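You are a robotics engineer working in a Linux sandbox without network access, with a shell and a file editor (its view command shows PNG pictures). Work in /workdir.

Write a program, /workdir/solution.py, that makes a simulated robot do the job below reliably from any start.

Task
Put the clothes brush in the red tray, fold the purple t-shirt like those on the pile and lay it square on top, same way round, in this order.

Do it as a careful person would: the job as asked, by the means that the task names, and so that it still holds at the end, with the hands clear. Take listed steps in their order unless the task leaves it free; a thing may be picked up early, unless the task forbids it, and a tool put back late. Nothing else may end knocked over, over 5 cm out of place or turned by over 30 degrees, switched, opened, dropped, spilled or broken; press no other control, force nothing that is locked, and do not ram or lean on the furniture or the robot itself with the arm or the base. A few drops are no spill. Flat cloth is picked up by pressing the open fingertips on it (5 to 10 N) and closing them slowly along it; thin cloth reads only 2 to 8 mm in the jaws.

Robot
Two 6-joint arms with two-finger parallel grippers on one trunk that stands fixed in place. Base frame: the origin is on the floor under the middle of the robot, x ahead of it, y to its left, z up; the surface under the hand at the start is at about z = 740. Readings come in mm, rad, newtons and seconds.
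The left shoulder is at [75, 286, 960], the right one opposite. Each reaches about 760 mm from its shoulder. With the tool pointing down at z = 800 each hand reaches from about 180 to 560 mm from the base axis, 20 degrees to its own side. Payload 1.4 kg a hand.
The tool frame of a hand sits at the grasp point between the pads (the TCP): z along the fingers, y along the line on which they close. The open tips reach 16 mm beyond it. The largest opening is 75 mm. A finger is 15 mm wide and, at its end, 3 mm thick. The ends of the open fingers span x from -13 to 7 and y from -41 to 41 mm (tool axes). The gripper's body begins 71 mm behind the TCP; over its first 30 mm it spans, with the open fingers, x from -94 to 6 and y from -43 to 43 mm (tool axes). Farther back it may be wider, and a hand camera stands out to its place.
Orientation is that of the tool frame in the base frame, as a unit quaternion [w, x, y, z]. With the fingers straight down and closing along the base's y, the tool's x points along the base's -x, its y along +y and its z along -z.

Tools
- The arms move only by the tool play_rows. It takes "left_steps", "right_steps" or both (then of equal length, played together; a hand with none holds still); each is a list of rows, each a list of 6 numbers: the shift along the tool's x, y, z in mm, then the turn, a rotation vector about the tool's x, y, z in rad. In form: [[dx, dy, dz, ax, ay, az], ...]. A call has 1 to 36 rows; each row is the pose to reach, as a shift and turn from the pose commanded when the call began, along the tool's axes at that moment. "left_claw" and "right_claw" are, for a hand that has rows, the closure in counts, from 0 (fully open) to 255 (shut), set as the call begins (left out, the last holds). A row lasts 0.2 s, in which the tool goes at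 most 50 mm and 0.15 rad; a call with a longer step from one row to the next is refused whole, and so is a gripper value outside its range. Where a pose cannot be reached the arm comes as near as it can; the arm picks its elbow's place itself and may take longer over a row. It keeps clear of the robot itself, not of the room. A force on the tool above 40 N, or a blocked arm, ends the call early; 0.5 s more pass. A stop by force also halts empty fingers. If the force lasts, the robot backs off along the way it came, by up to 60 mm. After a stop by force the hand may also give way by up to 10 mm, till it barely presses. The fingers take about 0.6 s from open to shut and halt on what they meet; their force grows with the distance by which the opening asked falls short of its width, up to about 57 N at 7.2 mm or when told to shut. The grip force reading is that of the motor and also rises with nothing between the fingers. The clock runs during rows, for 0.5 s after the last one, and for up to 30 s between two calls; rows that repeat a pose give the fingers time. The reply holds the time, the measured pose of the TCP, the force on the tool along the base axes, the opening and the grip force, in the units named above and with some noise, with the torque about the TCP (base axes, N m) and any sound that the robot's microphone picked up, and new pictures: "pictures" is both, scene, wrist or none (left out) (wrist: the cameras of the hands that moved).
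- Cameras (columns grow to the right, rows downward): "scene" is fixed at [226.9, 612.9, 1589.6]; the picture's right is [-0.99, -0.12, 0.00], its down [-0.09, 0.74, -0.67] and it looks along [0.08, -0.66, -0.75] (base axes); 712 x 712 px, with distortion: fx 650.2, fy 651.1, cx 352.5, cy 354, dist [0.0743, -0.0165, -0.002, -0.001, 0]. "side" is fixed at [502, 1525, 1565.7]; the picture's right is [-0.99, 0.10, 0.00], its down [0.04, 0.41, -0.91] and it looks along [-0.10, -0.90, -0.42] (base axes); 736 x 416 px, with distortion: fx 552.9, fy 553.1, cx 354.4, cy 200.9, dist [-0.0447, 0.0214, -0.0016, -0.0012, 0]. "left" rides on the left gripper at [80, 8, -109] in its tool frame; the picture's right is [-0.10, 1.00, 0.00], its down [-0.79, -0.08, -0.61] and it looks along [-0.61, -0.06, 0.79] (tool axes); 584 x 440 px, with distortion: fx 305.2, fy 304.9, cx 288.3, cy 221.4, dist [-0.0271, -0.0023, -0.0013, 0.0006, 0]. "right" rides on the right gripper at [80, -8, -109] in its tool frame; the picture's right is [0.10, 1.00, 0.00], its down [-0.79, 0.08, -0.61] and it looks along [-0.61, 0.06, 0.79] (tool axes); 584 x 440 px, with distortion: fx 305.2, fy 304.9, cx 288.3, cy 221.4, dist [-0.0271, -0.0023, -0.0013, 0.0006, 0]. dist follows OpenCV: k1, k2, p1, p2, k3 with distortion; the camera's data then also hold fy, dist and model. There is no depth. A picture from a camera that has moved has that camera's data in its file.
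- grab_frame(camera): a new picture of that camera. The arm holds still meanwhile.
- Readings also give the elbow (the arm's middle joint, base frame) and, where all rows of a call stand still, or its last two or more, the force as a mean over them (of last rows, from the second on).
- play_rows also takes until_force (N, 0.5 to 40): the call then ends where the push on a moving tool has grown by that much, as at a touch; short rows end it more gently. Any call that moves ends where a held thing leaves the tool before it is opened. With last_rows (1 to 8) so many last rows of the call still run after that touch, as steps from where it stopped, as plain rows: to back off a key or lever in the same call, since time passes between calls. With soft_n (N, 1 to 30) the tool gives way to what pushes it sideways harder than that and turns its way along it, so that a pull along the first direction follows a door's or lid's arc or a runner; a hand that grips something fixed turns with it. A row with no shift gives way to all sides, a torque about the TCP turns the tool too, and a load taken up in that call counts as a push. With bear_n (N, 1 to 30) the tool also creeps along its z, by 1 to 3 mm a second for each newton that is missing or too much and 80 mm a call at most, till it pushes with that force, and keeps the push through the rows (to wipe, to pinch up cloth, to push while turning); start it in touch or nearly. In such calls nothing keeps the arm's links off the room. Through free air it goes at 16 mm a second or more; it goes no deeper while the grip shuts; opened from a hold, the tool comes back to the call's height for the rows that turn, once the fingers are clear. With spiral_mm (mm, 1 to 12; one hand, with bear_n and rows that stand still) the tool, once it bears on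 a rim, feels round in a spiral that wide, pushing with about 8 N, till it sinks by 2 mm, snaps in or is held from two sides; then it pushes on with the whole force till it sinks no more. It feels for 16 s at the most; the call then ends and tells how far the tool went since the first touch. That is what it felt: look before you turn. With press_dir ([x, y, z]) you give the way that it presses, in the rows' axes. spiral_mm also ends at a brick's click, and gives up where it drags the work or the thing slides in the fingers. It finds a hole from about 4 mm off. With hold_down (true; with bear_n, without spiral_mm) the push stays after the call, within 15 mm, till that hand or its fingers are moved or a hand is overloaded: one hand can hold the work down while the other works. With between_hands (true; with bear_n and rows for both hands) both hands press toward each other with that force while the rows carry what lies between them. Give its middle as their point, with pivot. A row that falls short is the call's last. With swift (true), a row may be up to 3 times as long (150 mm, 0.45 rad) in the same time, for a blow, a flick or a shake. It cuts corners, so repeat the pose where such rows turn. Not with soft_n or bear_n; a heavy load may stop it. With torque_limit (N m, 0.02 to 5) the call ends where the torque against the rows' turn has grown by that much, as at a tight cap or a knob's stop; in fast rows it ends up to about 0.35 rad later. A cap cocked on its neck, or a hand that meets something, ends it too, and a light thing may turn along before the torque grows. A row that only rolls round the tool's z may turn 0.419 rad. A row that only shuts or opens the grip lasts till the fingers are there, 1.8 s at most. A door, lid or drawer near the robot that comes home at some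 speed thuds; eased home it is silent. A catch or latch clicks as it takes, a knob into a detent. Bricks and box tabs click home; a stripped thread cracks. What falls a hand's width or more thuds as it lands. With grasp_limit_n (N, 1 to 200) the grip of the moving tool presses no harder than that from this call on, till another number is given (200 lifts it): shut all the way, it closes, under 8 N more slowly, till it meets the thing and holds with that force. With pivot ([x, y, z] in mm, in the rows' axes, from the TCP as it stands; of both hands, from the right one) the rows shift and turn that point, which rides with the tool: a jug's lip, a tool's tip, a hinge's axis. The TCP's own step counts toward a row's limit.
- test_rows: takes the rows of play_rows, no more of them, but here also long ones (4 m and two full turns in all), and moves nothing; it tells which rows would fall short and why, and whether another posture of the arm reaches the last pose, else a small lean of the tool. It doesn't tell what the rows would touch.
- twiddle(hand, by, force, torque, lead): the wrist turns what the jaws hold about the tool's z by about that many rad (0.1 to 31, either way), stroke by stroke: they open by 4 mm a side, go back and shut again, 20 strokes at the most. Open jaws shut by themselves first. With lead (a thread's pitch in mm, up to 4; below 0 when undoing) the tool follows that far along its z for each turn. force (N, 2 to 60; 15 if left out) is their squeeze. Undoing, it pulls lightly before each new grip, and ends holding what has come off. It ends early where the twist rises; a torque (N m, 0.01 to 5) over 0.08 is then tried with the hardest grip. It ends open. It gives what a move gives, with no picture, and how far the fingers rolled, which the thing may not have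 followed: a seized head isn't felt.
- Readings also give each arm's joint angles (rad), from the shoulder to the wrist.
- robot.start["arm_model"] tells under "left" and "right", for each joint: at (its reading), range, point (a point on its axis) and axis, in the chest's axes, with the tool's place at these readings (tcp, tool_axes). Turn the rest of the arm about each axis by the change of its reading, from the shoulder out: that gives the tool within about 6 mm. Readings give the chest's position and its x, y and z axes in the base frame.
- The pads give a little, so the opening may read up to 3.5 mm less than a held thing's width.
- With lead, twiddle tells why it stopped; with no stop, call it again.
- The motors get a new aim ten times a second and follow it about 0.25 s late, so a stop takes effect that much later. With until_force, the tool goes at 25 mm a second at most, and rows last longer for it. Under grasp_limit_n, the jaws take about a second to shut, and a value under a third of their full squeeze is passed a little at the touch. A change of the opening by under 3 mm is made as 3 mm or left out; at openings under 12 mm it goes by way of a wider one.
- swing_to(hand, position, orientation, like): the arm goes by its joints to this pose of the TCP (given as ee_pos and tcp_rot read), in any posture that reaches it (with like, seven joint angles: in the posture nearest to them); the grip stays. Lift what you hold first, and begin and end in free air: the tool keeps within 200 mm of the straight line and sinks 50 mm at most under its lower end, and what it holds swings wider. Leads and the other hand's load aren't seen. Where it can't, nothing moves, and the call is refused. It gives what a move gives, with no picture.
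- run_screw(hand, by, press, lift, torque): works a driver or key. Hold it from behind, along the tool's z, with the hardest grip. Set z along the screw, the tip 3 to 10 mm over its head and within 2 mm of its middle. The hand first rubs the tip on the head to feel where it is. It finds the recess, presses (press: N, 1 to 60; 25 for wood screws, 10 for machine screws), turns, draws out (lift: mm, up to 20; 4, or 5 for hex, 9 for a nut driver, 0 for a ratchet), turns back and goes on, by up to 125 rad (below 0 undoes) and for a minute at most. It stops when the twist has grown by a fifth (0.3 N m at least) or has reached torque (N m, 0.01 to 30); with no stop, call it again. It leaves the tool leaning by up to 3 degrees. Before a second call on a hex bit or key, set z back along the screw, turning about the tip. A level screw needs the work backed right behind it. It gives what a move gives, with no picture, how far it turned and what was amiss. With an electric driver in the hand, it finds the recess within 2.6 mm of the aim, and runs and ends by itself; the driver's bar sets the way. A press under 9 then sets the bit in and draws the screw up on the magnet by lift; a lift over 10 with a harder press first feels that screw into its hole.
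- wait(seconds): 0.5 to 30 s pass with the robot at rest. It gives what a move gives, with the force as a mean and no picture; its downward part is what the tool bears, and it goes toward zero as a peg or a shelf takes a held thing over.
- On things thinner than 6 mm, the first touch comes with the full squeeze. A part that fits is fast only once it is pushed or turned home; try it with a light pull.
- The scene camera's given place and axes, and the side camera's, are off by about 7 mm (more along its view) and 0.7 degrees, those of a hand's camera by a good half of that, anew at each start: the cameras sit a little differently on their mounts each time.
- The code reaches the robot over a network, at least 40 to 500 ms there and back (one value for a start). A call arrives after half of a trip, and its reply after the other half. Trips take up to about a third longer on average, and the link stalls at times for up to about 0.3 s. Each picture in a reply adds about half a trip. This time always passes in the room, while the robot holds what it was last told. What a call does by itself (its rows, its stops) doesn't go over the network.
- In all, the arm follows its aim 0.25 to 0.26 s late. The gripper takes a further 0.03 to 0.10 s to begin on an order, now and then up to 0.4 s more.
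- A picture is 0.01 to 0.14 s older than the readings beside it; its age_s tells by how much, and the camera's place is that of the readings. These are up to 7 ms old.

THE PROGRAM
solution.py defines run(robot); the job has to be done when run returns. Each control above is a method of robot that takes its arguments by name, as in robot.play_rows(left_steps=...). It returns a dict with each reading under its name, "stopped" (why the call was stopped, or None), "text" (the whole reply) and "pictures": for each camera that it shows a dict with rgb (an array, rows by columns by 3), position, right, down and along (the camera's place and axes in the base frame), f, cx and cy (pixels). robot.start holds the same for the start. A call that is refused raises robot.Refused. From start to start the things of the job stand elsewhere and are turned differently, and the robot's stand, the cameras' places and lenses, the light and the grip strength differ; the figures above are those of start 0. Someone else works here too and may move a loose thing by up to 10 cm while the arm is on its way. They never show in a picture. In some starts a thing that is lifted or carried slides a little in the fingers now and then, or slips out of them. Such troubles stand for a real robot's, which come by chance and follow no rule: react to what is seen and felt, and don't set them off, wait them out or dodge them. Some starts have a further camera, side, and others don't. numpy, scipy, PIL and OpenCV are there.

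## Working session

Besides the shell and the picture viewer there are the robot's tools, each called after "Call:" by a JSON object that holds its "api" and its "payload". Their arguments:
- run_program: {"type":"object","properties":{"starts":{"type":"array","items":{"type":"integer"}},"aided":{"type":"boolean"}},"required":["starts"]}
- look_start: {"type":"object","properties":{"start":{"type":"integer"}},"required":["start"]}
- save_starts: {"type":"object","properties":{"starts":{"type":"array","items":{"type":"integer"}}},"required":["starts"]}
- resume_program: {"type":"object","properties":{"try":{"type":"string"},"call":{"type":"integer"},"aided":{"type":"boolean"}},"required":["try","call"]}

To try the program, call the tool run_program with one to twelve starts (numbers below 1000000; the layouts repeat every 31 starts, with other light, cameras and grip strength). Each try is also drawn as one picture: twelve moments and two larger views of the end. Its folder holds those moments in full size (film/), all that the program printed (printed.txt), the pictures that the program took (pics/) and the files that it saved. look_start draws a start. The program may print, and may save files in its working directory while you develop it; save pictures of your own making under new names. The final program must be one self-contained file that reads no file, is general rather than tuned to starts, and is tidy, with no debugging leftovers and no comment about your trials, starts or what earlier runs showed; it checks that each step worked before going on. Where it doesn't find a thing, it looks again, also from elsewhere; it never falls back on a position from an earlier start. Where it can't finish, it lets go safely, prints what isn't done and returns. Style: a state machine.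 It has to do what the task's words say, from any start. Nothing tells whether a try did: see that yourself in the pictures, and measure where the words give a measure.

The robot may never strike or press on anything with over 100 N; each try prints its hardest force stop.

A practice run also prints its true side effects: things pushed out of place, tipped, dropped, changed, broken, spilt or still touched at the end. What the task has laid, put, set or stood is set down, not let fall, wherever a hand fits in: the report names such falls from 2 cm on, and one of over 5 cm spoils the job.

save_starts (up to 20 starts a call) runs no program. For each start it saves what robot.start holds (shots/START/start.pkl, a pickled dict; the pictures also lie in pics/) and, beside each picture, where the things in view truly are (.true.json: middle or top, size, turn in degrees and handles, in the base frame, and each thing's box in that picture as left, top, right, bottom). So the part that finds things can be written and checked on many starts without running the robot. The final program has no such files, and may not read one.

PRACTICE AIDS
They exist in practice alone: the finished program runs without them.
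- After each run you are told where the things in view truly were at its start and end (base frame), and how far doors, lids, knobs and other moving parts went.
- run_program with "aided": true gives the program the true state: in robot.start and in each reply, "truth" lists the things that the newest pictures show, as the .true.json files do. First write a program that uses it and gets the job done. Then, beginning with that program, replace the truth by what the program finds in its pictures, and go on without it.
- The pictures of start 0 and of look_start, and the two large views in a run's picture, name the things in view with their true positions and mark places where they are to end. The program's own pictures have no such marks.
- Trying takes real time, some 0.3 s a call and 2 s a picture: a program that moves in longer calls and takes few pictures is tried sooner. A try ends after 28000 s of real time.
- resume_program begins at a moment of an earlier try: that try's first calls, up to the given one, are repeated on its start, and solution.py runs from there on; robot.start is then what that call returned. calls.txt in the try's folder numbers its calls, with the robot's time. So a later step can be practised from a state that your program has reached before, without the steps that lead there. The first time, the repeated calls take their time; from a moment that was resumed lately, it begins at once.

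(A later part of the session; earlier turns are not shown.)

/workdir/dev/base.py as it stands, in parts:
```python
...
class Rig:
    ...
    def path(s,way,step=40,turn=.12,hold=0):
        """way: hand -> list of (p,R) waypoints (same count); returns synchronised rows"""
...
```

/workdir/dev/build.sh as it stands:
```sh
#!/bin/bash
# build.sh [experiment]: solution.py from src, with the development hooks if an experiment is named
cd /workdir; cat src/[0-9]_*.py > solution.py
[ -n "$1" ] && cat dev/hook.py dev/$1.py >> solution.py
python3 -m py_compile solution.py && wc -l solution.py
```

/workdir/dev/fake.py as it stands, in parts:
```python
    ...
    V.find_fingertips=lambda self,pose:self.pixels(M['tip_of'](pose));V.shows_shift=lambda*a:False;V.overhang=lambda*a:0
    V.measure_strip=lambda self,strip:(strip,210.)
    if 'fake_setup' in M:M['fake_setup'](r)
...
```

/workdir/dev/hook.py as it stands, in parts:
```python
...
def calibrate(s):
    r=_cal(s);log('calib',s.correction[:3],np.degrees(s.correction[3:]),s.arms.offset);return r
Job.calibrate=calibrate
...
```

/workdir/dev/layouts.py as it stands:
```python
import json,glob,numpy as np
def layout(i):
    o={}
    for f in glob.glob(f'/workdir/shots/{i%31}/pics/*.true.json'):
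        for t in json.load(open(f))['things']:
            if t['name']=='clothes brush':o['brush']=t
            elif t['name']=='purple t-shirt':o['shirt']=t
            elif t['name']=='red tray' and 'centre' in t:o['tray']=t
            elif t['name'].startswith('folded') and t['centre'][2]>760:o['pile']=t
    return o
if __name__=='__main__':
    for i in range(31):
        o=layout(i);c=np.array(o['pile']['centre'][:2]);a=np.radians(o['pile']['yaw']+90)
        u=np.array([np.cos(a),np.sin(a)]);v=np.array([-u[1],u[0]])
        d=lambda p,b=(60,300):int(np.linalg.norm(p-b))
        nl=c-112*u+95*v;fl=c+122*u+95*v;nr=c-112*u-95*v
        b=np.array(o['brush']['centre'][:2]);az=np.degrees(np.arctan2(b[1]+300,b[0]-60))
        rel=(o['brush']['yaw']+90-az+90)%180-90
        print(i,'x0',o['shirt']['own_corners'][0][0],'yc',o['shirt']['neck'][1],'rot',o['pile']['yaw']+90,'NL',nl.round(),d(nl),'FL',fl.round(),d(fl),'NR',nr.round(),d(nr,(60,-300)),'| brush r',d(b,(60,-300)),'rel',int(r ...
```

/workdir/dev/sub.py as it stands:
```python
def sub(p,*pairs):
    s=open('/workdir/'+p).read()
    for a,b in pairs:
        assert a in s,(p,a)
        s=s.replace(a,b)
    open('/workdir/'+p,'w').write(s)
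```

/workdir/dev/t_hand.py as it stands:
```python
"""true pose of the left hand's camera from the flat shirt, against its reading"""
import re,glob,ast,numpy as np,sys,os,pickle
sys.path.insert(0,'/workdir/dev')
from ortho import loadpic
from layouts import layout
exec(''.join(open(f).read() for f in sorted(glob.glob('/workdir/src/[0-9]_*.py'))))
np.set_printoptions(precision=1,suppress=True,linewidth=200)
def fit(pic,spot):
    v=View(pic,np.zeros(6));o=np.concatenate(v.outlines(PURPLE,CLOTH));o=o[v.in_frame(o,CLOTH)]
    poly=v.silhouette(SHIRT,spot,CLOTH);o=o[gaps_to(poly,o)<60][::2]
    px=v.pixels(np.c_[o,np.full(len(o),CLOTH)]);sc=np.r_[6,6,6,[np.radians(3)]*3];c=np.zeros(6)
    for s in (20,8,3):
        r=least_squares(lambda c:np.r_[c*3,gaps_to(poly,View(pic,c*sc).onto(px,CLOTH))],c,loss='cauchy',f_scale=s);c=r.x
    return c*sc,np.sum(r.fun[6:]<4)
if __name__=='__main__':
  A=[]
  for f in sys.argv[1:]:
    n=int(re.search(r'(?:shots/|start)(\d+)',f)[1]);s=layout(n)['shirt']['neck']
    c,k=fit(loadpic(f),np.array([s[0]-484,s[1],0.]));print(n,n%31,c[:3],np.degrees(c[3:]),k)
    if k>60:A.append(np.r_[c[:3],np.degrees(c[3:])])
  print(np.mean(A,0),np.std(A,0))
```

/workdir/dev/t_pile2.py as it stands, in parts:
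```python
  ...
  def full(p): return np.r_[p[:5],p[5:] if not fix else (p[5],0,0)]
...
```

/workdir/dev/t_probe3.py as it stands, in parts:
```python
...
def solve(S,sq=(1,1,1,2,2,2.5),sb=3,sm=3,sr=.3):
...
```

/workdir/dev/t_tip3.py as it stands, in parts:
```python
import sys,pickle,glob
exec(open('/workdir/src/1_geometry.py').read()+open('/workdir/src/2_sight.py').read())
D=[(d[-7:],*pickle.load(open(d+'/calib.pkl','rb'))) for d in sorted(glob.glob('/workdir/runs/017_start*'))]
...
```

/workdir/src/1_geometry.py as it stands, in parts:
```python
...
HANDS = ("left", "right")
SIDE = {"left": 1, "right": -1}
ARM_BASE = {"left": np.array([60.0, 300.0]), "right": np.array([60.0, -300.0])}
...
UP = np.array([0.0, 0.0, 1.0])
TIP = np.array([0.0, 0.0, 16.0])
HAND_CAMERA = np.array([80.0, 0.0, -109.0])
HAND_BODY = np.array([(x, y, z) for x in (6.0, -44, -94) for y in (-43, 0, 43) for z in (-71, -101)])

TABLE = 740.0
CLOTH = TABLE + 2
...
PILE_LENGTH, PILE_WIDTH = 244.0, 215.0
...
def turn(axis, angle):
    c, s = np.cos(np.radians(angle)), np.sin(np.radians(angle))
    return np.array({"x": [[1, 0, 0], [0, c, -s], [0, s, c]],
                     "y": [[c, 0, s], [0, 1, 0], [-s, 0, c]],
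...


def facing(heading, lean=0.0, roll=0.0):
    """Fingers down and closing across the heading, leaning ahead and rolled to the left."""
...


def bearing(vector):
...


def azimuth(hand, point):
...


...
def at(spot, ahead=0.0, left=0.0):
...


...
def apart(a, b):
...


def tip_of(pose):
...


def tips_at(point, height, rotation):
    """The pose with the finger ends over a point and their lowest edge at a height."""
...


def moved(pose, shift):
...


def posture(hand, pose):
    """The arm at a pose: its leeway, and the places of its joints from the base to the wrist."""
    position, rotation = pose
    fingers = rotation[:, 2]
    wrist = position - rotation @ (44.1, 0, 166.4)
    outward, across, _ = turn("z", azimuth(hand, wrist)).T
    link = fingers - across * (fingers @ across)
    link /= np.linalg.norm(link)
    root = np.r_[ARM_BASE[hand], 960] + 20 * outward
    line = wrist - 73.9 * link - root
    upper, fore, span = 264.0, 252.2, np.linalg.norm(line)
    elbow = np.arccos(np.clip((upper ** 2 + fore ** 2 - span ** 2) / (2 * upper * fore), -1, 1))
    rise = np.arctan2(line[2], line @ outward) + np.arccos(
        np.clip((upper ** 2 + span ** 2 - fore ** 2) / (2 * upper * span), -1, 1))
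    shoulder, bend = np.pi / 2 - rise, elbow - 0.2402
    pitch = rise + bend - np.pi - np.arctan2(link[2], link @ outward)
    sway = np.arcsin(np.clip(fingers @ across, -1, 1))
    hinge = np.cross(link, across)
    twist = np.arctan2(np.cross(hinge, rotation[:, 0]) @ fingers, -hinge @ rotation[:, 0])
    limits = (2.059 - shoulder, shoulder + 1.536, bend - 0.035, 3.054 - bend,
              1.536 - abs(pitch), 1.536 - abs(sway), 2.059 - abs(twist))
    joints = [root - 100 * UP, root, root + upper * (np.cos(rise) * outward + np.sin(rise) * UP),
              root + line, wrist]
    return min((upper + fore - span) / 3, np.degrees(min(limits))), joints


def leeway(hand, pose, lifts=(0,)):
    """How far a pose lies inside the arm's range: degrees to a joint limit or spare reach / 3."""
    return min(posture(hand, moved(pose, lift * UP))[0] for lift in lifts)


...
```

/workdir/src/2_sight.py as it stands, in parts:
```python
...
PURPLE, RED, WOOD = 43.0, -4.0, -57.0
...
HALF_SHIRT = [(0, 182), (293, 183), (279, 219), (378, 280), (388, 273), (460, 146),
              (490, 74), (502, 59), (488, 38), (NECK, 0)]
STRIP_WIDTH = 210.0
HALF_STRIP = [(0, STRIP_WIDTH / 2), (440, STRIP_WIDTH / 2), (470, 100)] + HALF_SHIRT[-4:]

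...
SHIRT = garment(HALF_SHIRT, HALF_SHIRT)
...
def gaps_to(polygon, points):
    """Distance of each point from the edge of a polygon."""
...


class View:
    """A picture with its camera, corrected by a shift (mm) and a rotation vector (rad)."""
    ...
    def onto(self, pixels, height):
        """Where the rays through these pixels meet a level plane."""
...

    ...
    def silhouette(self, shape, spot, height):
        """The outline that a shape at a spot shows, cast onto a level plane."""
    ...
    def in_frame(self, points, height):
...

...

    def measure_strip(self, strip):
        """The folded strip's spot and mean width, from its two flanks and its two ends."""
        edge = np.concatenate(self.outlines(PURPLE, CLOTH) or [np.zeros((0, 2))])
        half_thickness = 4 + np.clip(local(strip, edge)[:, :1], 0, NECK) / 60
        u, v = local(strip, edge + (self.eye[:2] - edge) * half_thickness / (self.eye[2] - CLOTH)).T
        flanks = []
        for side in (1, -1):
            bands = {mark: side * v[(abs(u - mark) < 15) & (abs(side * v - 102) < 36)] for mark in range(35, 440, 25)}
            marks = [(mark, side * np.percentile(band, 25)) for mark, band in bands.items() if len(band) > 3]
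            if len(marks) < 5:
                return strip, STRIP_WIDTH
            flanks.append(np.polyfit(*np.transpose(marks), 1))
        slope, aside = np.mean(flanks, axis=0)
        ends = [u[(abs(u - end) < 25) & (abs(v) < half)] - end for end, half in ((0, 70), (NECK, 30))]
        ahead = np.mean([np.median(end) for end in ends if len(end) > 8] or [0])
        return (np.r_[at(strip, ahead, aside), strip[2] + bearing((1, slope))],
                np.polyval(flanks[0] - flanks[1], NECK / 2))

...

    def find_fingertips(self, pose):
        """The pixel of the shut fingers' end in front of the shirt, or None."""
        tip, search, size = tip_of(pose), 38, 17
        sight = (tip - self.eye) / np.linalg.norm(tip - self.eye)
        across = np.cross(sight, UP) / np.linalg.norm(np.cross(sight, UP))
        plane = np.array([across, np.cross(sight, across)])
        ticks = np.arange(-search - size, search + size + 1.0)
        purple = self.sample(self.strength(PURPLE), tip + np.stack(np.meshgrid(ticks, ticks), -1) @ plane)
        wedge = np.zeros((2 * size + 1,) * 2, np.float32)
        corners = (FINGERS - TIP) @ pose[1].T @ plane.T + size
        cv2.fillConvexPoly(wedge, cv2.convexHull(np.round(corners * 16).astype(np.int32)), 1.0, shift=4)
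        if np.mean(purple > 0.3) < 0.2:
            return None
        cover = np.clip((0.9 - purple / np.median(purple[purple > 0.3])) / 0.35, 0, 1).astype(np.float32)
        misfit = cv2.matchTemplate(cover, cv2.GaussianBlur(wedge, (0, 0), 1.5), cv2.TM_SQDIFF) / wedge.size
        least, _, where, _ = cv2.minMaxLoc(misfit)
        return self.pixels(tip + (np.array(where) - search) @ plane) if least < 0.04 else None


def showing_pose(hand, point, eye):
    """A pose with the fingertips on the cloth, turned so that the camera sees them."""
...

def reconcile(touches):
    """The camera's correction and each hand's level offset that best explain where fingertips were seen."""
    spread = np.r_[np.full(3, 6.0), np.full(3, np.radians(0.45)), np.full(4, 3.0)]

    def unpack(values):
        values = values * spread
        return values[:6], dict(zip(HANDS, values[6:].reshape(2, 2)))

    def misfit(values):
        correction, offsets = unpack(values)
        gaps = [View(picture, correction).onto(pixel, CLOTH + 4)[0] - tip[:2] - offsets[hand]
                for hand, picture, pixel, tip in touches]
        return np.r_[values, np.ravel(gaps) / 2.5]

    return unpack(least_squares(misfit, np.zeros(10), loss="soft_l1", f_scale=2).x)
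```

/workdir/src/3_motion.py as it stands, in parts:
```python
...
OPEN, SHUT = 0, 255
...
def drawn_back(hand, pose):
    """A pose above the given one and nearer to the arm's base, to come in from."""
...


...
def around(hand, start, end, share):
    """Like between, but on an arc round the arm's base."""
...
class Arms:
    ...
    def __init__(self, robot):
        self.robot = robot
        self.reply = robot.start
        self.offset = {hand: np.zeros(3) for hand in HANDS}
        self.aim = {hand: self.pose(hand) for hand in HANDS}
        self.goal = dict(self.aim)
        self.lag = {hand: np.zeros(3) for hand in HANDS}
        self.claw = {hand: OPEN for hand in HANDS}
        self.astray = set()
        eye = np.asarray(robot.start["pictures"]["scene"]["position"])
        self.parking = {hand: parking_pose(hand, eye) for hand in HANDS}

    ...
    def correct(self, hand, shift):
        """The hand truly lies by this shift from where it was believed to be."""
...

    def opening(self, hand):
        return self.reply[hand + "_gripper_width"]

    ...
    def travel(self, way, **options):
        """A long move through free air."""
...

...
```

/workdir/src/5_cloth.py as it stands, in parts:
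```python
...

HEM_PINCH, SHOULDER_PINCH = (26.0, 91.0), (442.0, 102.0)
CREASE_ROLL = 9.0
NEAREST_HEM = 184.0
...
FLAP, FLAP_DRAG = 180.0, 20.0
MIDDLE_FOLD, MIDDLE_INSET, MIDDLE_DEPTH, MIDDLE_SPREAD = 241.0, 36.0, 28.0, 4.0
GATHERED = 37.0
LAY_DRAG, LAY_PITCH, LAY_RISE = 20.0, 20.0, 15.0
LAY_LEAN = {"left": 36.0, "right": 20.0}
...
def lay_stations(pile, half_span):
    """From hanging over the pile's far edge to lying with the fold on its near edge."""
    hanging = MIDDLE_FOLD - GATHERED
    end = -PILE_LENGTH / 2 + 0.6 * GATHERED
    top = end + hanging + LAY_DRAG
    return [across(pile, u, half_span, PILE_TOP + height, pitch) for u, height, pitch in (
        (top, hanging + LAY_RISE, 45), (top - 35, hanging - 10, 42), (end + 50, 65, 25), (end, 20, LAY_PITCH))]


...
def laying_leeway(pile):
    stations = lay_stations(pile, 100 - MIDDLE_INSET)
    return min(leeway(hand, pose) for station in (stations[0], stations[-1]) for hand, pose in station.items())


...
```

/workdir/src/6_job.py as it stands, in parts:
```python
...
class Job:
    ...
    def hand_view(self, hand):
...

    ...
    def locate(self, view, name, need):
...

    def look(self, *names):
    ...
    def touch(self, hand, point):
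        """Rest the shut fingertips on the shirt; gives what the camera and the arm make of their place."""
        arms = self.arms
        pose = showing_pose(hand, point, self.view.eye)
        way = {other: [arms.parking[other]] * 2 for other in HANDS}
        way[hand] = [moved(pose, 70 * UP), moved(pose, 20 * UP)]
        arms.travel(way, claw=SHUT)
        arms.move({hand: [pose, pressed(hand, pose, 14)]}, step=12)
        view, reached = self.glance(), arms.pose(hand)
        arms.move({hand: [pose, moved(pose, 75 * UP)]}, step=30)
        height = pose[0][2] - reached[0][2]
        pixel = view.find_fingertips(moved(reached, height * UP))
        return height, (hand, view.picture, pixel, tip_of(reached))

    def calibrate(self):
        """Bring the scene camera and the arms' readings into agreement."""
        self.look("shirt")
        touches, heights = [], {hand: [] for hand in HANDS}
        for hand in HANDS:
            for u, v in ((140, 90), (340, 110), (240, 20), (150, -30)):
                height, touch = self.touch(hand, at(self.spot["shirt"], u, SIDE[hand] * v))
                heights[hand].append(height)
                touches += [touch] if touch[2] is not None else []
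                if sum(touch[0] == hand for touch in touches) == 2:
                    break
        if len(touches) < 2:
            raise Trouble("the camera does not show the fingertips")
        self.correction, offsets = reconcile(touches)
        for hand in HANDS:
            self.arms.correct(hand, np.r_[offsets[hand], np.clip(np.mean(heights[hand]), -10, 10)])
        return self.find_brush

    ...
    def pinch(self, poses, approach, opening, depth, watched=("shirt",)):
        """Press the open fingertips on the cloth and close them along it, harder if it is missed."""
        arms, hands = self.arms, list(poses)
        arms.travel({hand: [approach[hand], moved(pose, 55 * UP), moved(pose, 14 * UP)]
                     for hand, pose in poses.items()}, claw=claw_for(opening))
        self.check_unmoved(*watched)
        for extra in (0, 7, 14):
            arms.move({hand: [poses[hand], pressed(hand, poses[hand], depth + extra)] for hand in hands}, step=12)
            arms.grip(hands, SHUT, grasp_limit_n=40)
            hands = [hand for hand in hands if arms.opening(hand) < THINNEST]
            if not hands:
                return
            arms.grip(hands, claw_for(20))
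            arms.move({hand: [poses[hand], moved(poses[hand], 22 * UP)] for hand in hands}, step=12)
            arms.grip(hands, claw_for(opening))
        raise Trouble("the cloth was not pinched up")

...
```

```bash
cd /workdir; cat dev/stages.py; python3 dev/stages.py 022 | head -90; cat dev/pileview.py
```

```text
"""stages.py run: the shirt's own corners after each stage, across its middle line"""
import re,glob,ast,numpy as np,sys
np.set_printoptions(precision=0,suppress=True,linewidth=200)
r=sys.argv[1]
def last(L): return ast.literal_eval(re.findall(r'truth shirt (\{.*\})',L)[-1])
f=lambda a:' '.join('%4d'%x for x in a)
print('start s| once: hemL  hemR slvR slvL | strip: hemL hemR slvR slvL  edgeHL edgeHR shL shR | (v from neck line) u: slvR slvL | hang1 hemL hemR slvR slvL FL FR| hang2')
for d in sorted(glob.glob(f'/workdir/runs/{r}_start*')):
    L=open(d+'/log.txt').read()
    P=L.split('STATE fold_side')
    if len(P)<3:continue
    a,b=last(P[0]),last(P[1]);c=ast.literal_eval(re.findall(r'truth shirt (\{.*\})',P[2])[0])
    v=lambda T,k='own_corners':np.array(T[k])[:,1]-T['neck'][1]
    side=1 if v(b)[3]<150 else -1
    C=np.array(c['corners']);C=C[np.argsort(C[:,0])];h=np.sort(C[:2,1])[::-1]-c['neck'][1];s=np.sort(C[2:,1])[::-1]-c['neck'][1]
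    H=[ast.literal_eval(x) for x in re.findall(r'truth shirt (\{.*\})',L.split('STATE fold_onto_pile')[-1])[:2]]
    print(d[-4:],'%2d|'%side,f(v(b)),'|',f(v(c)),' ',f(h),f(s),'|',f(np.array(c['own_corners'])[2:,0]-c['neck'][0]+484),'|',' | '.join(f(v(x))+' z '+f(np.r_[np.array(x['own_corners'])[:2,2],x['neck'][2]]-781) for x in H[1:]))
start s| once: hemL  hemR slvR slvL | strip: hemL hemR slvR slvL  edgeHL edgeHR shL shR | (v from neck line) u: slvR slvL | hang1 hemL hemR slvR slvL FL FR| hang2
2027  1|   26 -142 -270  -54 |   34  -63   29  -59    103 -114   92 -111 |  391  376 |   93  -87  -12   -9 z  -24    6    8
2028  1|    9 -161 -271  -49 |   11  -70    8  -43     91 -109   98 -116 |  394  388 |   41  -70  -26    5 z    6    6   21
2029 -1|  171   16   73  272 |   50    8   78  -24    113  -70   85  -91 |  392  381 |   67  -20   26   12 z   -2    9    6
2030 -1|  164   -6   42  274 |   60   -1   51  -14    116  -78  104  -75 |  383  400 |   67  -39   -7   16 z    5    0    3
2031  1|    7 -168 -272  -37 |   11  -20   44  -47     89  -91   85 -107 |  400  377 |   61  -41   13   -9 z   -6   10    2
2032  1|  -11 -192 -273  -73 |  -12  -82  -34  -70     55 -135   59 -139 |  418  375 |  106  -86  -71   26 z   -5    2  -14
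2033  1|   15 -161 -269  -41 |   31  -35   35  -27     98 -103  109 -109 |  401  385 |   72  -56   -1   22 z    4    9   14
2034 -1|  129   12   33  264 |  124  -12   27    5    124 -112   92 -114 |  405  366 |   74  -52  -15   72 z   12   28   10
2035 -1|  157   -2   54  271 |   72  -28   43   -8     94 -108   99 -101 |  384  379 |  102  -51    4   24 z   -9    5   18
2036  1|   -1 -173 -275  -50 |   24  -18   24  -35     89 -100   99 -113 |  423  385 |   53 -102  -58  -25 z   -5   14    4
2037 -1|  156    4   57  271 |   94   -4   58    7    127  -80  112  -98 |  388  384 |  101  -51   16   67 z    5   13   24
2038  1|    9 -173 -274  -63 |   10  -58   28  -68     81 -109   96 -105 |  395  401 |   72  -71  -67  -12 z    5   11    7
import sys,glob;sys.path.insert(0,'/workdir/dev')
from ortho import *
from layouts import layout
def framed(p,spot,z,s=1.6,R=160):
    t=np.arange(R,-R,-1/s);U,V=np.meshgrid(t,t,indexing='ij');a=np.radians(spot[2])
    X=spot[0]+U*np.cos(a)-V*np.sin(a);Y=spot[1]+U*np.sin(a)+V*np.cos(a)
    uv=project(p,np.stack([X,Y,np.full_like(X,z)],-1)).astype(np.float32)
    im=cv2.remap(p['rgb'],uv[...,0],uv[...,1],cv2.INTER_CUBIC)[...,::-1].astype(np.float32)
    im=(np.clip(im/np.percentile(im,90)*.85,0,1)**.75*255).astype(np.uint8).copy()
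    for m,c in((0,(0,255,0)),(25,(0,0,255))):cv2.rectangle(im,(int((R-107.5-m)*s),int((R-122-m)*s)),(int((R+107.5+m)*s),int((R+122+m)*s)),c,1)
    return im
if __name__=='__main__':
    C=[]
    for f in glob.glob('/workdir/shots/*/pics/*scene.png')+glob.glob('/workdir/shots/*/pics/*right.png'):
        n=int(f.split('/')[3]);p=json.load(open(f[:-4]+'.json'));o=layout(n)['pile'];c=np.array(o['centre'],float)
        d=c-p['position'];p={k:np.array(v) for k,v in p.items()};uv=project(p,c)
        if 130<uv[0]<2*p['cx']-130 and 130<uv[1]<2*p['cy']-130:C.append((-abs(d[2])/np.linalg.norm(d),f,np.r_[c[:2],o['yaw']+90]))
    C.sort(key=lambda c:c[0]);print([(round(c[0],2),c[1]) for c in C[:4]])
    cv2.imwrite('/workdir/view/a.png',np.hstack([framed(loadpic(f),s,775) for _,f,s in C[:4]]))
```

```bash
cd /workdir; python3 - <<'E'
import sys;sys.path.insert(0,'dev')
from sub import sub
sub('src/1_geometry.py',
("TIP = np.array([0.0, 0.0, 16.0])\n","TIP = np.array([0.0, 0.0, 16.0])\nWRIST = np.array([-44.1, 0.0, -166.4])\n"),
("    wrist = position - rotation @ (44.1, 0, 166.4)\n","    wrist = position + rotation @ WRIST\n"),
("def leeway(hand, pose, lifts=(0,)):",'''def wrist_axes(hand, pose):
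    """The axes of the wrist's three joints at a pose, as columns."""
    fingers = pose[1][:, 2]
    across = turn("z", azimuth(hand, pose[0] + pose[1] @ WRIST))[:, 1]
    hinge = np.cross(fingers, across)
    return np.c_[across, hinge / np.linalg.norm(hinge), fingers]


def leeway(hand, pose, lifts=(0,)):'''))
sub('src/2_sight.py',
("STRIP_WIDTH = 210.0\nHALF_STRIP = [(0, STRIP_WIDTH / 2), (440, STRIP_WIDTH / 2), (470, 100)] + HALF_SHIRT[-4:]",
 "STRIP_WIDTH = 194.0\nHALF_STRIP = [(0, STRIP_WIDTH / 2), (470, STRIP_WIDTH / 2)] + HALF_SHIRT[-4:]"),
("""            bands = {mark: side * v[(abs(u - mark) < 15) & (abs(side * v - 102) < 36)] for mark in range(35, 440, 25)}
""","""            flank = abs(side * v - STRIP_WIDTH / 2) < 36
            bands = {mark: side * v[flank & (abs(u - mark) < 15)] for mark in range(35, 440, 25)}
"""),
("    def find_fingertips(self, pose):",'''    def turn_about(self, pivot, shirt):
        """The rotation vector by which a hand's camera is truly turned, from the flat shirt's edge; or None."""
        edge = self.silhouette(SHIRT, shirt, CLOTH)
        seen = self.cloth_edges()
        seen = seen[gaps_to(edge, seen) < 60][::2]
        if len(seen) < 100:
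            return None
        pixels = self.pixels(np.c_[seen, np.full(len(seen), CLOTH)])
        spread = np.r_[np.full(3, 6.0), np.full(3, np.radians(2.5))]

        def misfit(values):
            shift, rotation = np.split(values * spread, 2)
            view = View(self.picture, np.r_[shift + np.cross(rotation, self.eye - pivot), rotation])
            return np.r_[3 * values, gaps_to(edge, view.onto(pixels, CLOTH))]

        values = np.zeros(6)
        for slack in (20, 8, 3):
            values = least_squares(misfit, values, loss="cauchy", f_scale=slack).x
        return (values * spread)[3:] if np.sum(misfit(values)[6:] < 4) > 100 and max(abs(values)) < 5 else None

    def find_fingertips(self, pose):'''),
("    def measure_strip(self, strip):",'''    def cloth_edges(self):
        """Points on the edges of all purple cloth, as if it lay flat on the table."""
        outlines = [points[self.in_frame(points, CLOTH)] for points in self.outlines(PURPLE, CLOTH)]
        return np.concatenate(outlines or [np.zeros((0, 2))])

    def measure_strip(self, strip):'''),
("        edge = np.concatenate(self.outlines(PURPLE, CLOTH) or [np.zeros((0, 2))])\n        half_thickness","        edge = self.cloth_edges()\n        half_thickness"),
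("def reconcile(touches):",'''def hem_viewpoint(hand, shirt):
    """A pose from which the hand's camera sees the whole hem and both flanks of the flat shirt."""
    poses = [tips_at(at(shirt, 40, SIDE[hand] * v), TABLE + 140, facing(SIDE[hand] * 17, -10))
             for v in range(-60, 100, 12)]
    return next((pose for pose in poses if leeway(hand, pose) > 4), poses[-1])


def reconcile(touches):'''))
sub('src/3_motion.py',
("        self.offset = {hand: np.zeros(3) for hand in HANDS}\n","        self.offset = {hand: np.zeros(3) for hand in HANDS}\n        self.wrist_error = {hand: np.zeros(3) for hand in HANDS}\n"),
("    def opening(self, hand):",'''    def levelled(self, hand, pose, depth):
        """The pose turned about the finger ends so that both bear alike, pressed down by a depth."""
        error = wrist_axes(hand, pose) @ (self.wrist_error[hand] - (np.radians(0.05 * depth), 0, 0))
        axis = np.cross(pose[1][:, 1], UP)
        rotation = Rotation.from_rotvec(-axis * (axis @ error)).as_matrix() @ pose[1]
        return tip_of(pose) - rotation @ TIP, rotation

    def opening(self, hand):'''))
sub('src/5_cloth.py',
("HEM_PINCH, SHOULDER_PINCH = (26.0, 91.0), (442.0, 102.0)\nCREASE_ROLL = 9.0","HEM_PINCH, SHOULDER_PINCH = (26.0, 85.0), (442.0, 95.0)\nCREASE_ROLL = 3.0"),
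("MIDDLE_SPREAD = 241.0, 36.0, 28.0, 4.0","MIDDLE_SPREAD = 252.0, 30.0, 28.0, 4.0"),
("    end = -PILE_LENGTH / 2 + 0.6 * GATHERED\n","    end = -PILE_LENGTH / 2 + LAY_INSET\n"),
("LAY_DRAG, LAY_PITCH, LAY_RISE = 20.0, 20.0, 15.0","LAY_INSET, LAY_DRAG, LAY_PITCH, LAY_RISE = 17.0, 20.0, 20.0, 15.0"),
("lay_stations(pile, 100 - MIDDLE_INSET)","lay_stations(pile, STRIP_WIDTH / 2 - MIDDLE_INSET)"))
sub('src/6_job.py',
('''        """Bring the scene camera and the arms' readings into agreement."""
        self.look("shirt")
        touches, heights = [], {hand: [] for hand in HANDS}
        for hand in HANDS:
''','''        """Bring the scene camera and the arms' readings into agreement, and see how each hand truly tilts."""
        self.look("shirt")
        arms, touches, heights, sights = self.arms, [], {hand: [] for hand in HANDS}, {}
        for hand in HANDS:
            arms.travel({**{other: [arms.parking[other]] for other in HANDS},
                         hand: [hem_viewpoint(hand, self.spot["shirt"])]}, hold=1, claw=SHUT)
            sights[hand] = self.hand_view(hand), arms.pose(hand)
'''),
('''        arms = self.arms
        pose = showing_pose(hand, point, self.view.eye)
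        way = {other: [arms.parking[other]] * 2 for other in HANDS}
        way[hand] = [moved(pose, 70 * UP), moved(pose, 20 * UP)]
        arms.travel(way, claw=SHUT)
''','''        arms = self.arms
        pose = showing_pose(hand, point, self.view.eye)
        arms.travel({hand: [moved(pose, 70 * UP), moved(pose, 20 * UP)]})
'''),
('''        for hand in HANDS:
            self.arms.correct(hand, np.r_[offsets[hand], np.clip(np.mean(heights[hand]), -10, 10)])
''','''        self.locate(View(self.view.picture, self.correction), "shirt", 0.5)
        for hand, (view, pose) in sights.items():
            arms.correct(hand, np.r_[offsets[hand], np.clip(np.mean(heights[hand]), -10, 10)])
            rotation = view.turn_about(pose[0], self.spot["shirt"])
            if rotation is not None:
                arms.wrist_error[hand] = np.linalg.solve(wrist_axes(hand, pose), rotation)
'''),
('''        arms, hands = self.arms, list(poses)
        arms.travel(''','''        arms, hands = self.arms, list(poses)
        poses = {hand: arms.levelled(hand, pose, depth) for hand, pose in poses.items()}
        arms.travel('''))
sub('dev/hook.py',("s.arms.offset);return r","s.arms.offset,{h:np.degrees(e) for h,e in s.arms.wrist_error.items()});return r"))
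sub('dev/fake.py',("V.measure_strip=lambda self,strip:(strip,210.)","V.measure_strip=lambda self,strip:(strip,194.);V.turn_about=lambda*a:np.radians([2.,-2,3])"))
E
dev/build.sh; cat > /tmp/t3.py <<'E'
import sys,pickle,glob,time;sys.argv=sys.argv[:1]
sys.path.insert(0,'/workdir/dev')
from t_hand import *
rng=np.random.default_rng(0)
for d in sorted(glob.glob('/workdir/runs/024_start*')):
    n=int(d.split('start')[-1]);s=layout(n)['shirt']['neck'];spot=np.array([s[0]-484,s[1],0.])
    out,am,p0=pickle.load(open(d+'/probe.pkl','rb'))
    for o in out:
        if o['k']!=3:continue
        R=[];t=time.time()
        for e in [0]+list(rng.normal(0,1,(3,3))*[7,7,.3]):
            r=View(o['pic'],np.zeros(6)).turn_about(o['pose'][0],spot+e)
            R.append(None if r is None else np.degrees(np.linalg.solve(wrist_axes(o['h'],o['pose']),r)))
        print(n,o['h'],*R,'%.2f'%((time.time()-t)/4))
E
python3 /tmp/t3.py; python3 dev/fake.py 2>&1 | head -80
```

```text
1200 solution.py
3007 left [-0.9 -1.6 -0.1] [-0.9 -1.5 -0.3] [-0.9 -1.6 -0.2] [-0.8 -1.6  0.1] 0.06
3007 right [-2.  -2.  -0.8] [-2.  -2.  -0.8] [-2.1 -2.  -0.4] [-2.1 -2.  -0.7] 0.06
3008 left [-1.4  0.7 -4.7] [-1.3  0.7 -4.7] [-1.4  0.7 -4.8] [-1.3  0.7 -4.5] 0.07
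3008 right [ 2.4 -0.9 -2.7] [ 2.4 -0.9 -2.8] [ 2.4 -0.9 -2.7] [ 2.4 -0.9 -2.8] 0.07
3009 left [ 0.7 -0.9 -2.8] [ 0.7 -0.9 -3.1] [ 0.6 -0.9 -3.3] [ 0.7 -0.9 -2.9] 0.06
3009 right [ 0.9 -1.3 -1. ] [ 0.9 -1.3 -1.6] [ 0.9 -1.3 -1.1] [ 0.9 -1.3 -1.2] 0.06
3010 left [ 0.7 -0.4 -2.2] [ 0.7 -0.4 -2.4] [ 0.7 -0.3 -2. ] [ 0.6 -0.4 -2.7] 0.07
3010 right [ 0.5 -1.7  0.3] [ 0.4 -1.7  0.4] [ 0.5 -1.7  0.1] [ 0.5 -1.7  0.1] 0.06
3011 left [ 1.4  0.2 -1.1] [ 1.3  0.2 -1.6] [ 1.3  0.2 -1.3] [ 1.4  0.2 -1.1] 0.06
3011 right [-1.4 -1.2  1.6] [-1.4 -1.2  1.9] [-1.3 -1.2  1.4] [-1.3 -1.3  1.1] 0.07
0 Done.
      take_brush right not clear [ 534. -461.  807.] pile [ 428. -477.   -6.]
      grip right not clear [ 534. -461.  807.] pile [ 428. -477.   -6.]
1 Done.
2 Done.
3 Done.
      touch left leeway [2.2, 275.0, -44.0, 870.0]
4 Done.
5 Done.
6 Done.
7 Done.
8 Done.
      touch right leeway [-14.9, 326.0, 53.0, 868.0]
9 Done.
10 Done.
11 Done.
12 Done.
13 Done.
14 Done.
15 Done.
16 Done.
17 Done.
18 Done.
19 Done.
20 Done.
      touch right leeway [-13.7, 310.0, 72.0, 878.0]
21 Done.
22 Done.
      touch right leeway [-13.7, 310.0, 72.0, 878.0]
23 Done.
24 Done.
      touch right leeway [-0.6, 316.0, 80.0, 871.0]
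25 Done.
26 Done.
27 Done.
28 Done.
29 Done.
30 Done.
      touch left leeway [-14.8, 281.0, -84.0, 865.0]
```

```bash
cd /workdir; python3 - <<'E'
import sys;sys.path.insert(0,'dev')
from sub import sub
sub('src/6_job.py',
("        arms.travel({hand: [moved(pose, 70 * UP), moved(pose, 20 * UP)]})\n","        arms.travel({hand: [drawn_back(hand, pose), moved(pose, 20 * UP)]})\n"))
E
dev/build.sh; python3 dev/fake.py 2>&1 | grep -B1 -v Done | head -40
```

```text
1200 solution.py
0 Done.
      take_brush right not clear [ 534. -461.  807.] pile [ 428. -477.   -6.]
      grip right not clear [ 534. -461.  807.] pile [ 428. -477.   -6.]
--
8 Done.
      touch right leeway [-17.2, 322.0, 30.0, 881.0]
--
20 Done.
      touch right leeway [-9.3, 304.0, 63.0, 888.0]
--
22 Done.
      touch right leeway [-9.3, 304.0, 63.0, 888.0]
--
24 Done.
      touch right leeway [2.0, 298.0, 82.0, 888.0]
--
30 Done.
      touch left leeway [-17.0, 273.0, -70.0, 882.0]
```

```bash
cd /workdir; cat > /tmp/t4.py <<'E'
import sys,pickle,glob,time;sys.argv=sys.argv[:1]
sys.path.insert(0,'/workdir/dev')
from t_hand import *
for n,h in((8,'right'),(20,'right'),(30,'left'),(0,'left')):
    s=layout(n)['shirt']['neck'];spot=np.array([s[0]-484,s[1],0.]);eye=np.array(pickle.load(open(f'/workdir/shots/{n}/start.pkl','rb'))['pictures']['scene']['position'])
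    a=hem_viewpoint(h,spot);b=showing_pose(h,at(spot,140,SIDE[h]*90),eye);c=drawn_back(h,b)
    print(n,spot)
    for t in np.linspace(0,1,6):
        p=around(h,a,c,t);print('  ',p[0],'az %.0f'%azimuth(h,p[0]),'head %.0f'%bearing(-p[1][:,0]),p[1][:,2]*10,'lee %.1f'%leeway(h,p),'r %.0f'%apart(p[0]+p[1]@WRIST,ARM_BASE[h]))
E
python3 /tmp/t4.py
```

```text
8 [234.  60.   0.]
   [276.7 107.2 897. ] az 62 head -17 [-1.7  0.5 -9.8] lee 6.0 r 480
   [297.1  76.9 890.4] az 58 head 6 [-1.8 -0.4 -9.8] lee -8.2 r 497
   [314.3  45.8 883.9] az 54 head 30 [-1.6 -1.3 -9.8] lee -16.7 r 503
   [328.3  14.2 877.3] az 50 head 53 [-1.1 -2.  -9.7] lee -8.4 r 494
   [339.2 -17.4 870.8] az 45 head 77 [-0.4 -2.4 -9.7] lee 4.2 r 469
   [346.9 -49.  864.3] az 41 head 101 [ 0.5 -2.5 -9.7] lee 17.2 r 431
20 [234.  60.   0.]
   [276.7 107.2 897. ] az 62 head -17 [-1.7  0.5 -9.8] lee 6.0 r 480
   [296.5  76.6 890.4] az 58 head 6 [-1.4 -0.6 -9.9] lee -6.1 r 495
   [313.1  45.3 883.7] az 54 head 29 [-0.7 -1.6 -9.8] lee -8.0 r 496
   [326.5  13.6 877.1] az 50 head 52 [ 0.3 -2.2 -9.7] lee 2.5 r 481
   [336.7 -18.1 870.5] az 46 head 74 [ 1.4 -2.4 -9.6] lee 15.9 r 450
   [343.8 -49.7 863.9] az 41 head 98 [ 2.5 -2.2 -9.4] lee 31.0 r 406
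30 [184. -90.   0.]
   [ 226.7 -149.2  897. ] az -70 head 17 [-1.7 -0.5 -9.8] lee 4.9 r 489
   [ 249.  -115.7  890.4] az -66 head -8 [-1.8  0.5 -9.8] lee -13.8 r 503
   [267.5 -81.4 883.9] az -61 head -33 [-1.6  1.4 -9.8] lee -16.4 r 506
   [282.1 -46.6 877.3] az -57 head -58 [-0.9  2.1 -9.7] lee -7.8 r 492
   [292.8 -11.9 870.8] az -53 head -83 [-0.1  2.5 -9.7] lee 5.9 r 462
   [299.8  22.6 864.3] az -49 head -109 [ 0.8  2.5 -9.7] lee 19.5 r 417
0 [184. -40.   0.]
   [226.7 -99.2 897. ] az -67 head 17 [-1.7 -0.5 -9.8] lee 15.5 r 446
   [248.3 -66.3 890.1] az -63 head 0 [-1.2  0.8 -9.9] lee 7.7 r 456
   [265.8 -32.7 883.3] az -58 head -17 [-0.4  2.  -9.8] lee 5.4 r 456
   [279.3   1.4 876.5] az -54 head -34 [ 0.7  2.9 -9.5] lee 8.6 r 445
   [288.7  35.3 869.6] az -49 head -50 [ 1.8  3.4 -9.2] lee 16.1 r 421
   [294.2  68.8 862.8] az -45 head -67 [ 3.   3.6 -8.8] lee 26.7 r 387
```

```bash
cd /workdir; python3 - <<'E'
import sys;sys.path.insert(0,'dev')
from sub import sub
sub('src/6_job.py',
("        arms.travel({hand: [drawn_back(hand, pose), moved(pose, 20 * UP)]})\n","        arms.travel({hand: [moved(pose, 70 * UP), moved(pose, 20 * UP)]})\n"),
("            sights[hand] = self.hand_view(hand), arms.pose(hand)\n","            sights[hand] = self.hand_view(hand), arms.pose(hand)\n            arms.shift([hand], turn(\"z\", azimuth(hand, arms.goal[hand][0])) @ (-70, 0, 0))\n"))
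E
dev/build.sh; python3 dev/fake.py 2>&1 | grep -B1 -v Done | head -40; grep -n -B3 -A12 "stop=[^N]" runs/022_start2029/log.txt | cut -c1-220 | head -60
```

```text
1201 solution.py
0 Done.
      take_brush right not clear [ 534. -461.  807.] pile [ 428. -477.   -6.]
      grip right not clear [ 534. -461.  807.] pile [ 428. -477.   -6.]
--
8 Done.
      touch right leeway [0.3, 320.0, 11.0, 858.0]
--
30 Done.
      touch left leeway [0.3, 270.0, -46.0, 861.0]
292-    right tip [372.5 -88.4 753.6] off [2.3 3.2 8.8] lag [ 2.  -0.9  0. ] rot [ 0.5 -0.3 -0.1] F [-2.6, -2.2, 4.7] w 75.0 0.0
293-[72] move<push_pile<return_pile<g rows=18 t=188.2 real=81 stop=None
294-    right tip [ 401.3 -241.4  751.6] off [18.2 25.3  6.8] lag [ 2.  -0.9  0. ] rot [ 4.8 -3.2  0.6] F [0.6, 7.6, 6.0] w 74.9 0.0
295:[73] move<shift<settle<push_pile rows=1 t=189.1 real=13 stop=stopped in row 1 (right hand): the force on the tool passed its limit at 40 N (the readings are from after the stop); the commanded pose is now the measure
296-    right tip [ 402.1 -250.7  751.6] off [19.1 16.   6.8] lag [  3.4 -25.1   0. ] rot [0. 0. 0.] F [-0.7, -0.3, -0.4] w 75.0 0.1
297-    > stopped in row 1 (right hand): the force on the tool passed its limit at 40 N (the readings are from after the stop); the commanded pose is now the measured one
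298-TROUBLE return_pile the move was stopped: stopped in row 1 (right hand): the force on the tool passed its limit at 40 N (the readings are from after the stop); the commanded pose is now the measured one
299-STATE let_go 189.1 cpu 5.1
300-[74] move<rise<let_go<g rows=6 t=190.9 real=32 stop=None
301-    right tip [ 369.9 -279.8  878.5] off [  2.4 -23.8  -3.1] lag [  3.4 -25.1   0. ] rot [0.1 0.7 0. ] F [0.4, -0.2, -2.5] w 75.0 0.1
302-[75] move<travel<park<let_go rows=22 t=195.9 real=15 stop=None
303-    right tip [  84.9 -572.2  906.1] off [ 1.1 -0.5  1.8] lag [0. 0. 0.] rot [-0.2  0.3  0.4] F [-0.1, 0.0, 0.1] w 75.0 0.0
304-STATE check_stack 196.6 cpu 5.2
305-find ['stack'] [ 390.  -380.6   -0.2] 0.98
306-   truth clothes brush [314.0, 394.0, 761.0] 174.0 0
307-   truth shirt {'own_corners': [[505.0, -311.0, 790.0], [483.0, -404.0, 791.0], [442.0, -365.0, 792.0], [455.0, -375.0, 799.0]], 'corners': [[496.0, -494.0, 789.0], [490.0, -262.0, 801.0], [281.0, -281.0, 801.0], [27
```

```bash
cd /workdir; dev/build.sh exp022; python3 dev/fake.py 0 24 2>&1 | head; sed -n 280,296p runs/022_start2029/log.txt | cut -c1-200
```

```text
1303 solution.py
0 Done.
t 229.4
      take_brush right not clear [ 534. -461.  807.] pile [ 428. -477.   -6.]
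      grip right not clear [ 534. -461.  807.] pile [ 428. -477.   -6.]
24 Done.
t 225.2
    right tip [  84.7 -571.4  905.4] off [1.  0.3 1.2] lag [0. 0. 0.] rot [ 0.1  0.1 -0.1] F [1.0, -4.1, 1.6] w 75.0 0.1
STATE check_stack 177.0 cpu 4.8
find ['stack'] [ 379.8 -235.9    5.9] 0.99
   truth clothes brush [314.0, 394.0, 761.0] 174.0 0
   truth shirt {'own_corners': [[486.0, -149.0, 791.0], [474.0, -244.0, 791.0], [431.0, -209.0, 792.0], [444.0, -218.0, 800.0]], 'corners': [[274.0, -340.0, 803.0], [497.0, -333.0, 792.0], [470.0, -10
   truth red tray [315.0, 395.0, 754.0] 0.0 0
overhang 19.217037619434063
STATE return_pile 177.0 cpu 4.9
[70] move<travel<push_pile<return_pile rows=24 t=182.5 real=7 stop=None
    right tip [368.2 -90.7 813.3] off [-2.   0.9  3.4] lag [0. 0. 0.] rot [-0.1  0.2 -0.1] F [-2.2, -2.2, 1.3] w 75.0 0.1
has_moved ('pile',) False
[71] move<push_pile<return_pile<g rows=4 t=184.0 real=2 stop=None
    right tip [372.5 -88.4 753.6] off [2.3 3.2 8.8] lag [ 2.  -0.9  0. ] rot [ 0.5 -0.3 -0.1] F [-2.6, -2.2, 4.7] w 75.0 0.0
[72] move<push_pile<return_pile<g rows=18 t=188.2 real=81 stop=None
    right tip [ 401.3 -241.4  751.6] off [18.2 25.3  6.8] lag [ 2.  -0.9  0. ] rot [ 4.8 -3.2  0.6] F [0.6, 7.6, 6.0] w 74.9 0.0
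[73] move<shift<settle<push_pile rows=1 t=189.1 real=13 stop=stopped in row 1 (right hand): the force on the tool passed its limit at 40 N (the readings are from after the stop); the commanded pose is
    right tip [ 402.1 -250.7  751.6] off [19.1 16.   6.8] lag [  3.4 -25.1   0. ] rot [0. 0. 0.] F [-0.7, -0.3, -0.4] w 75.0 0.1
```

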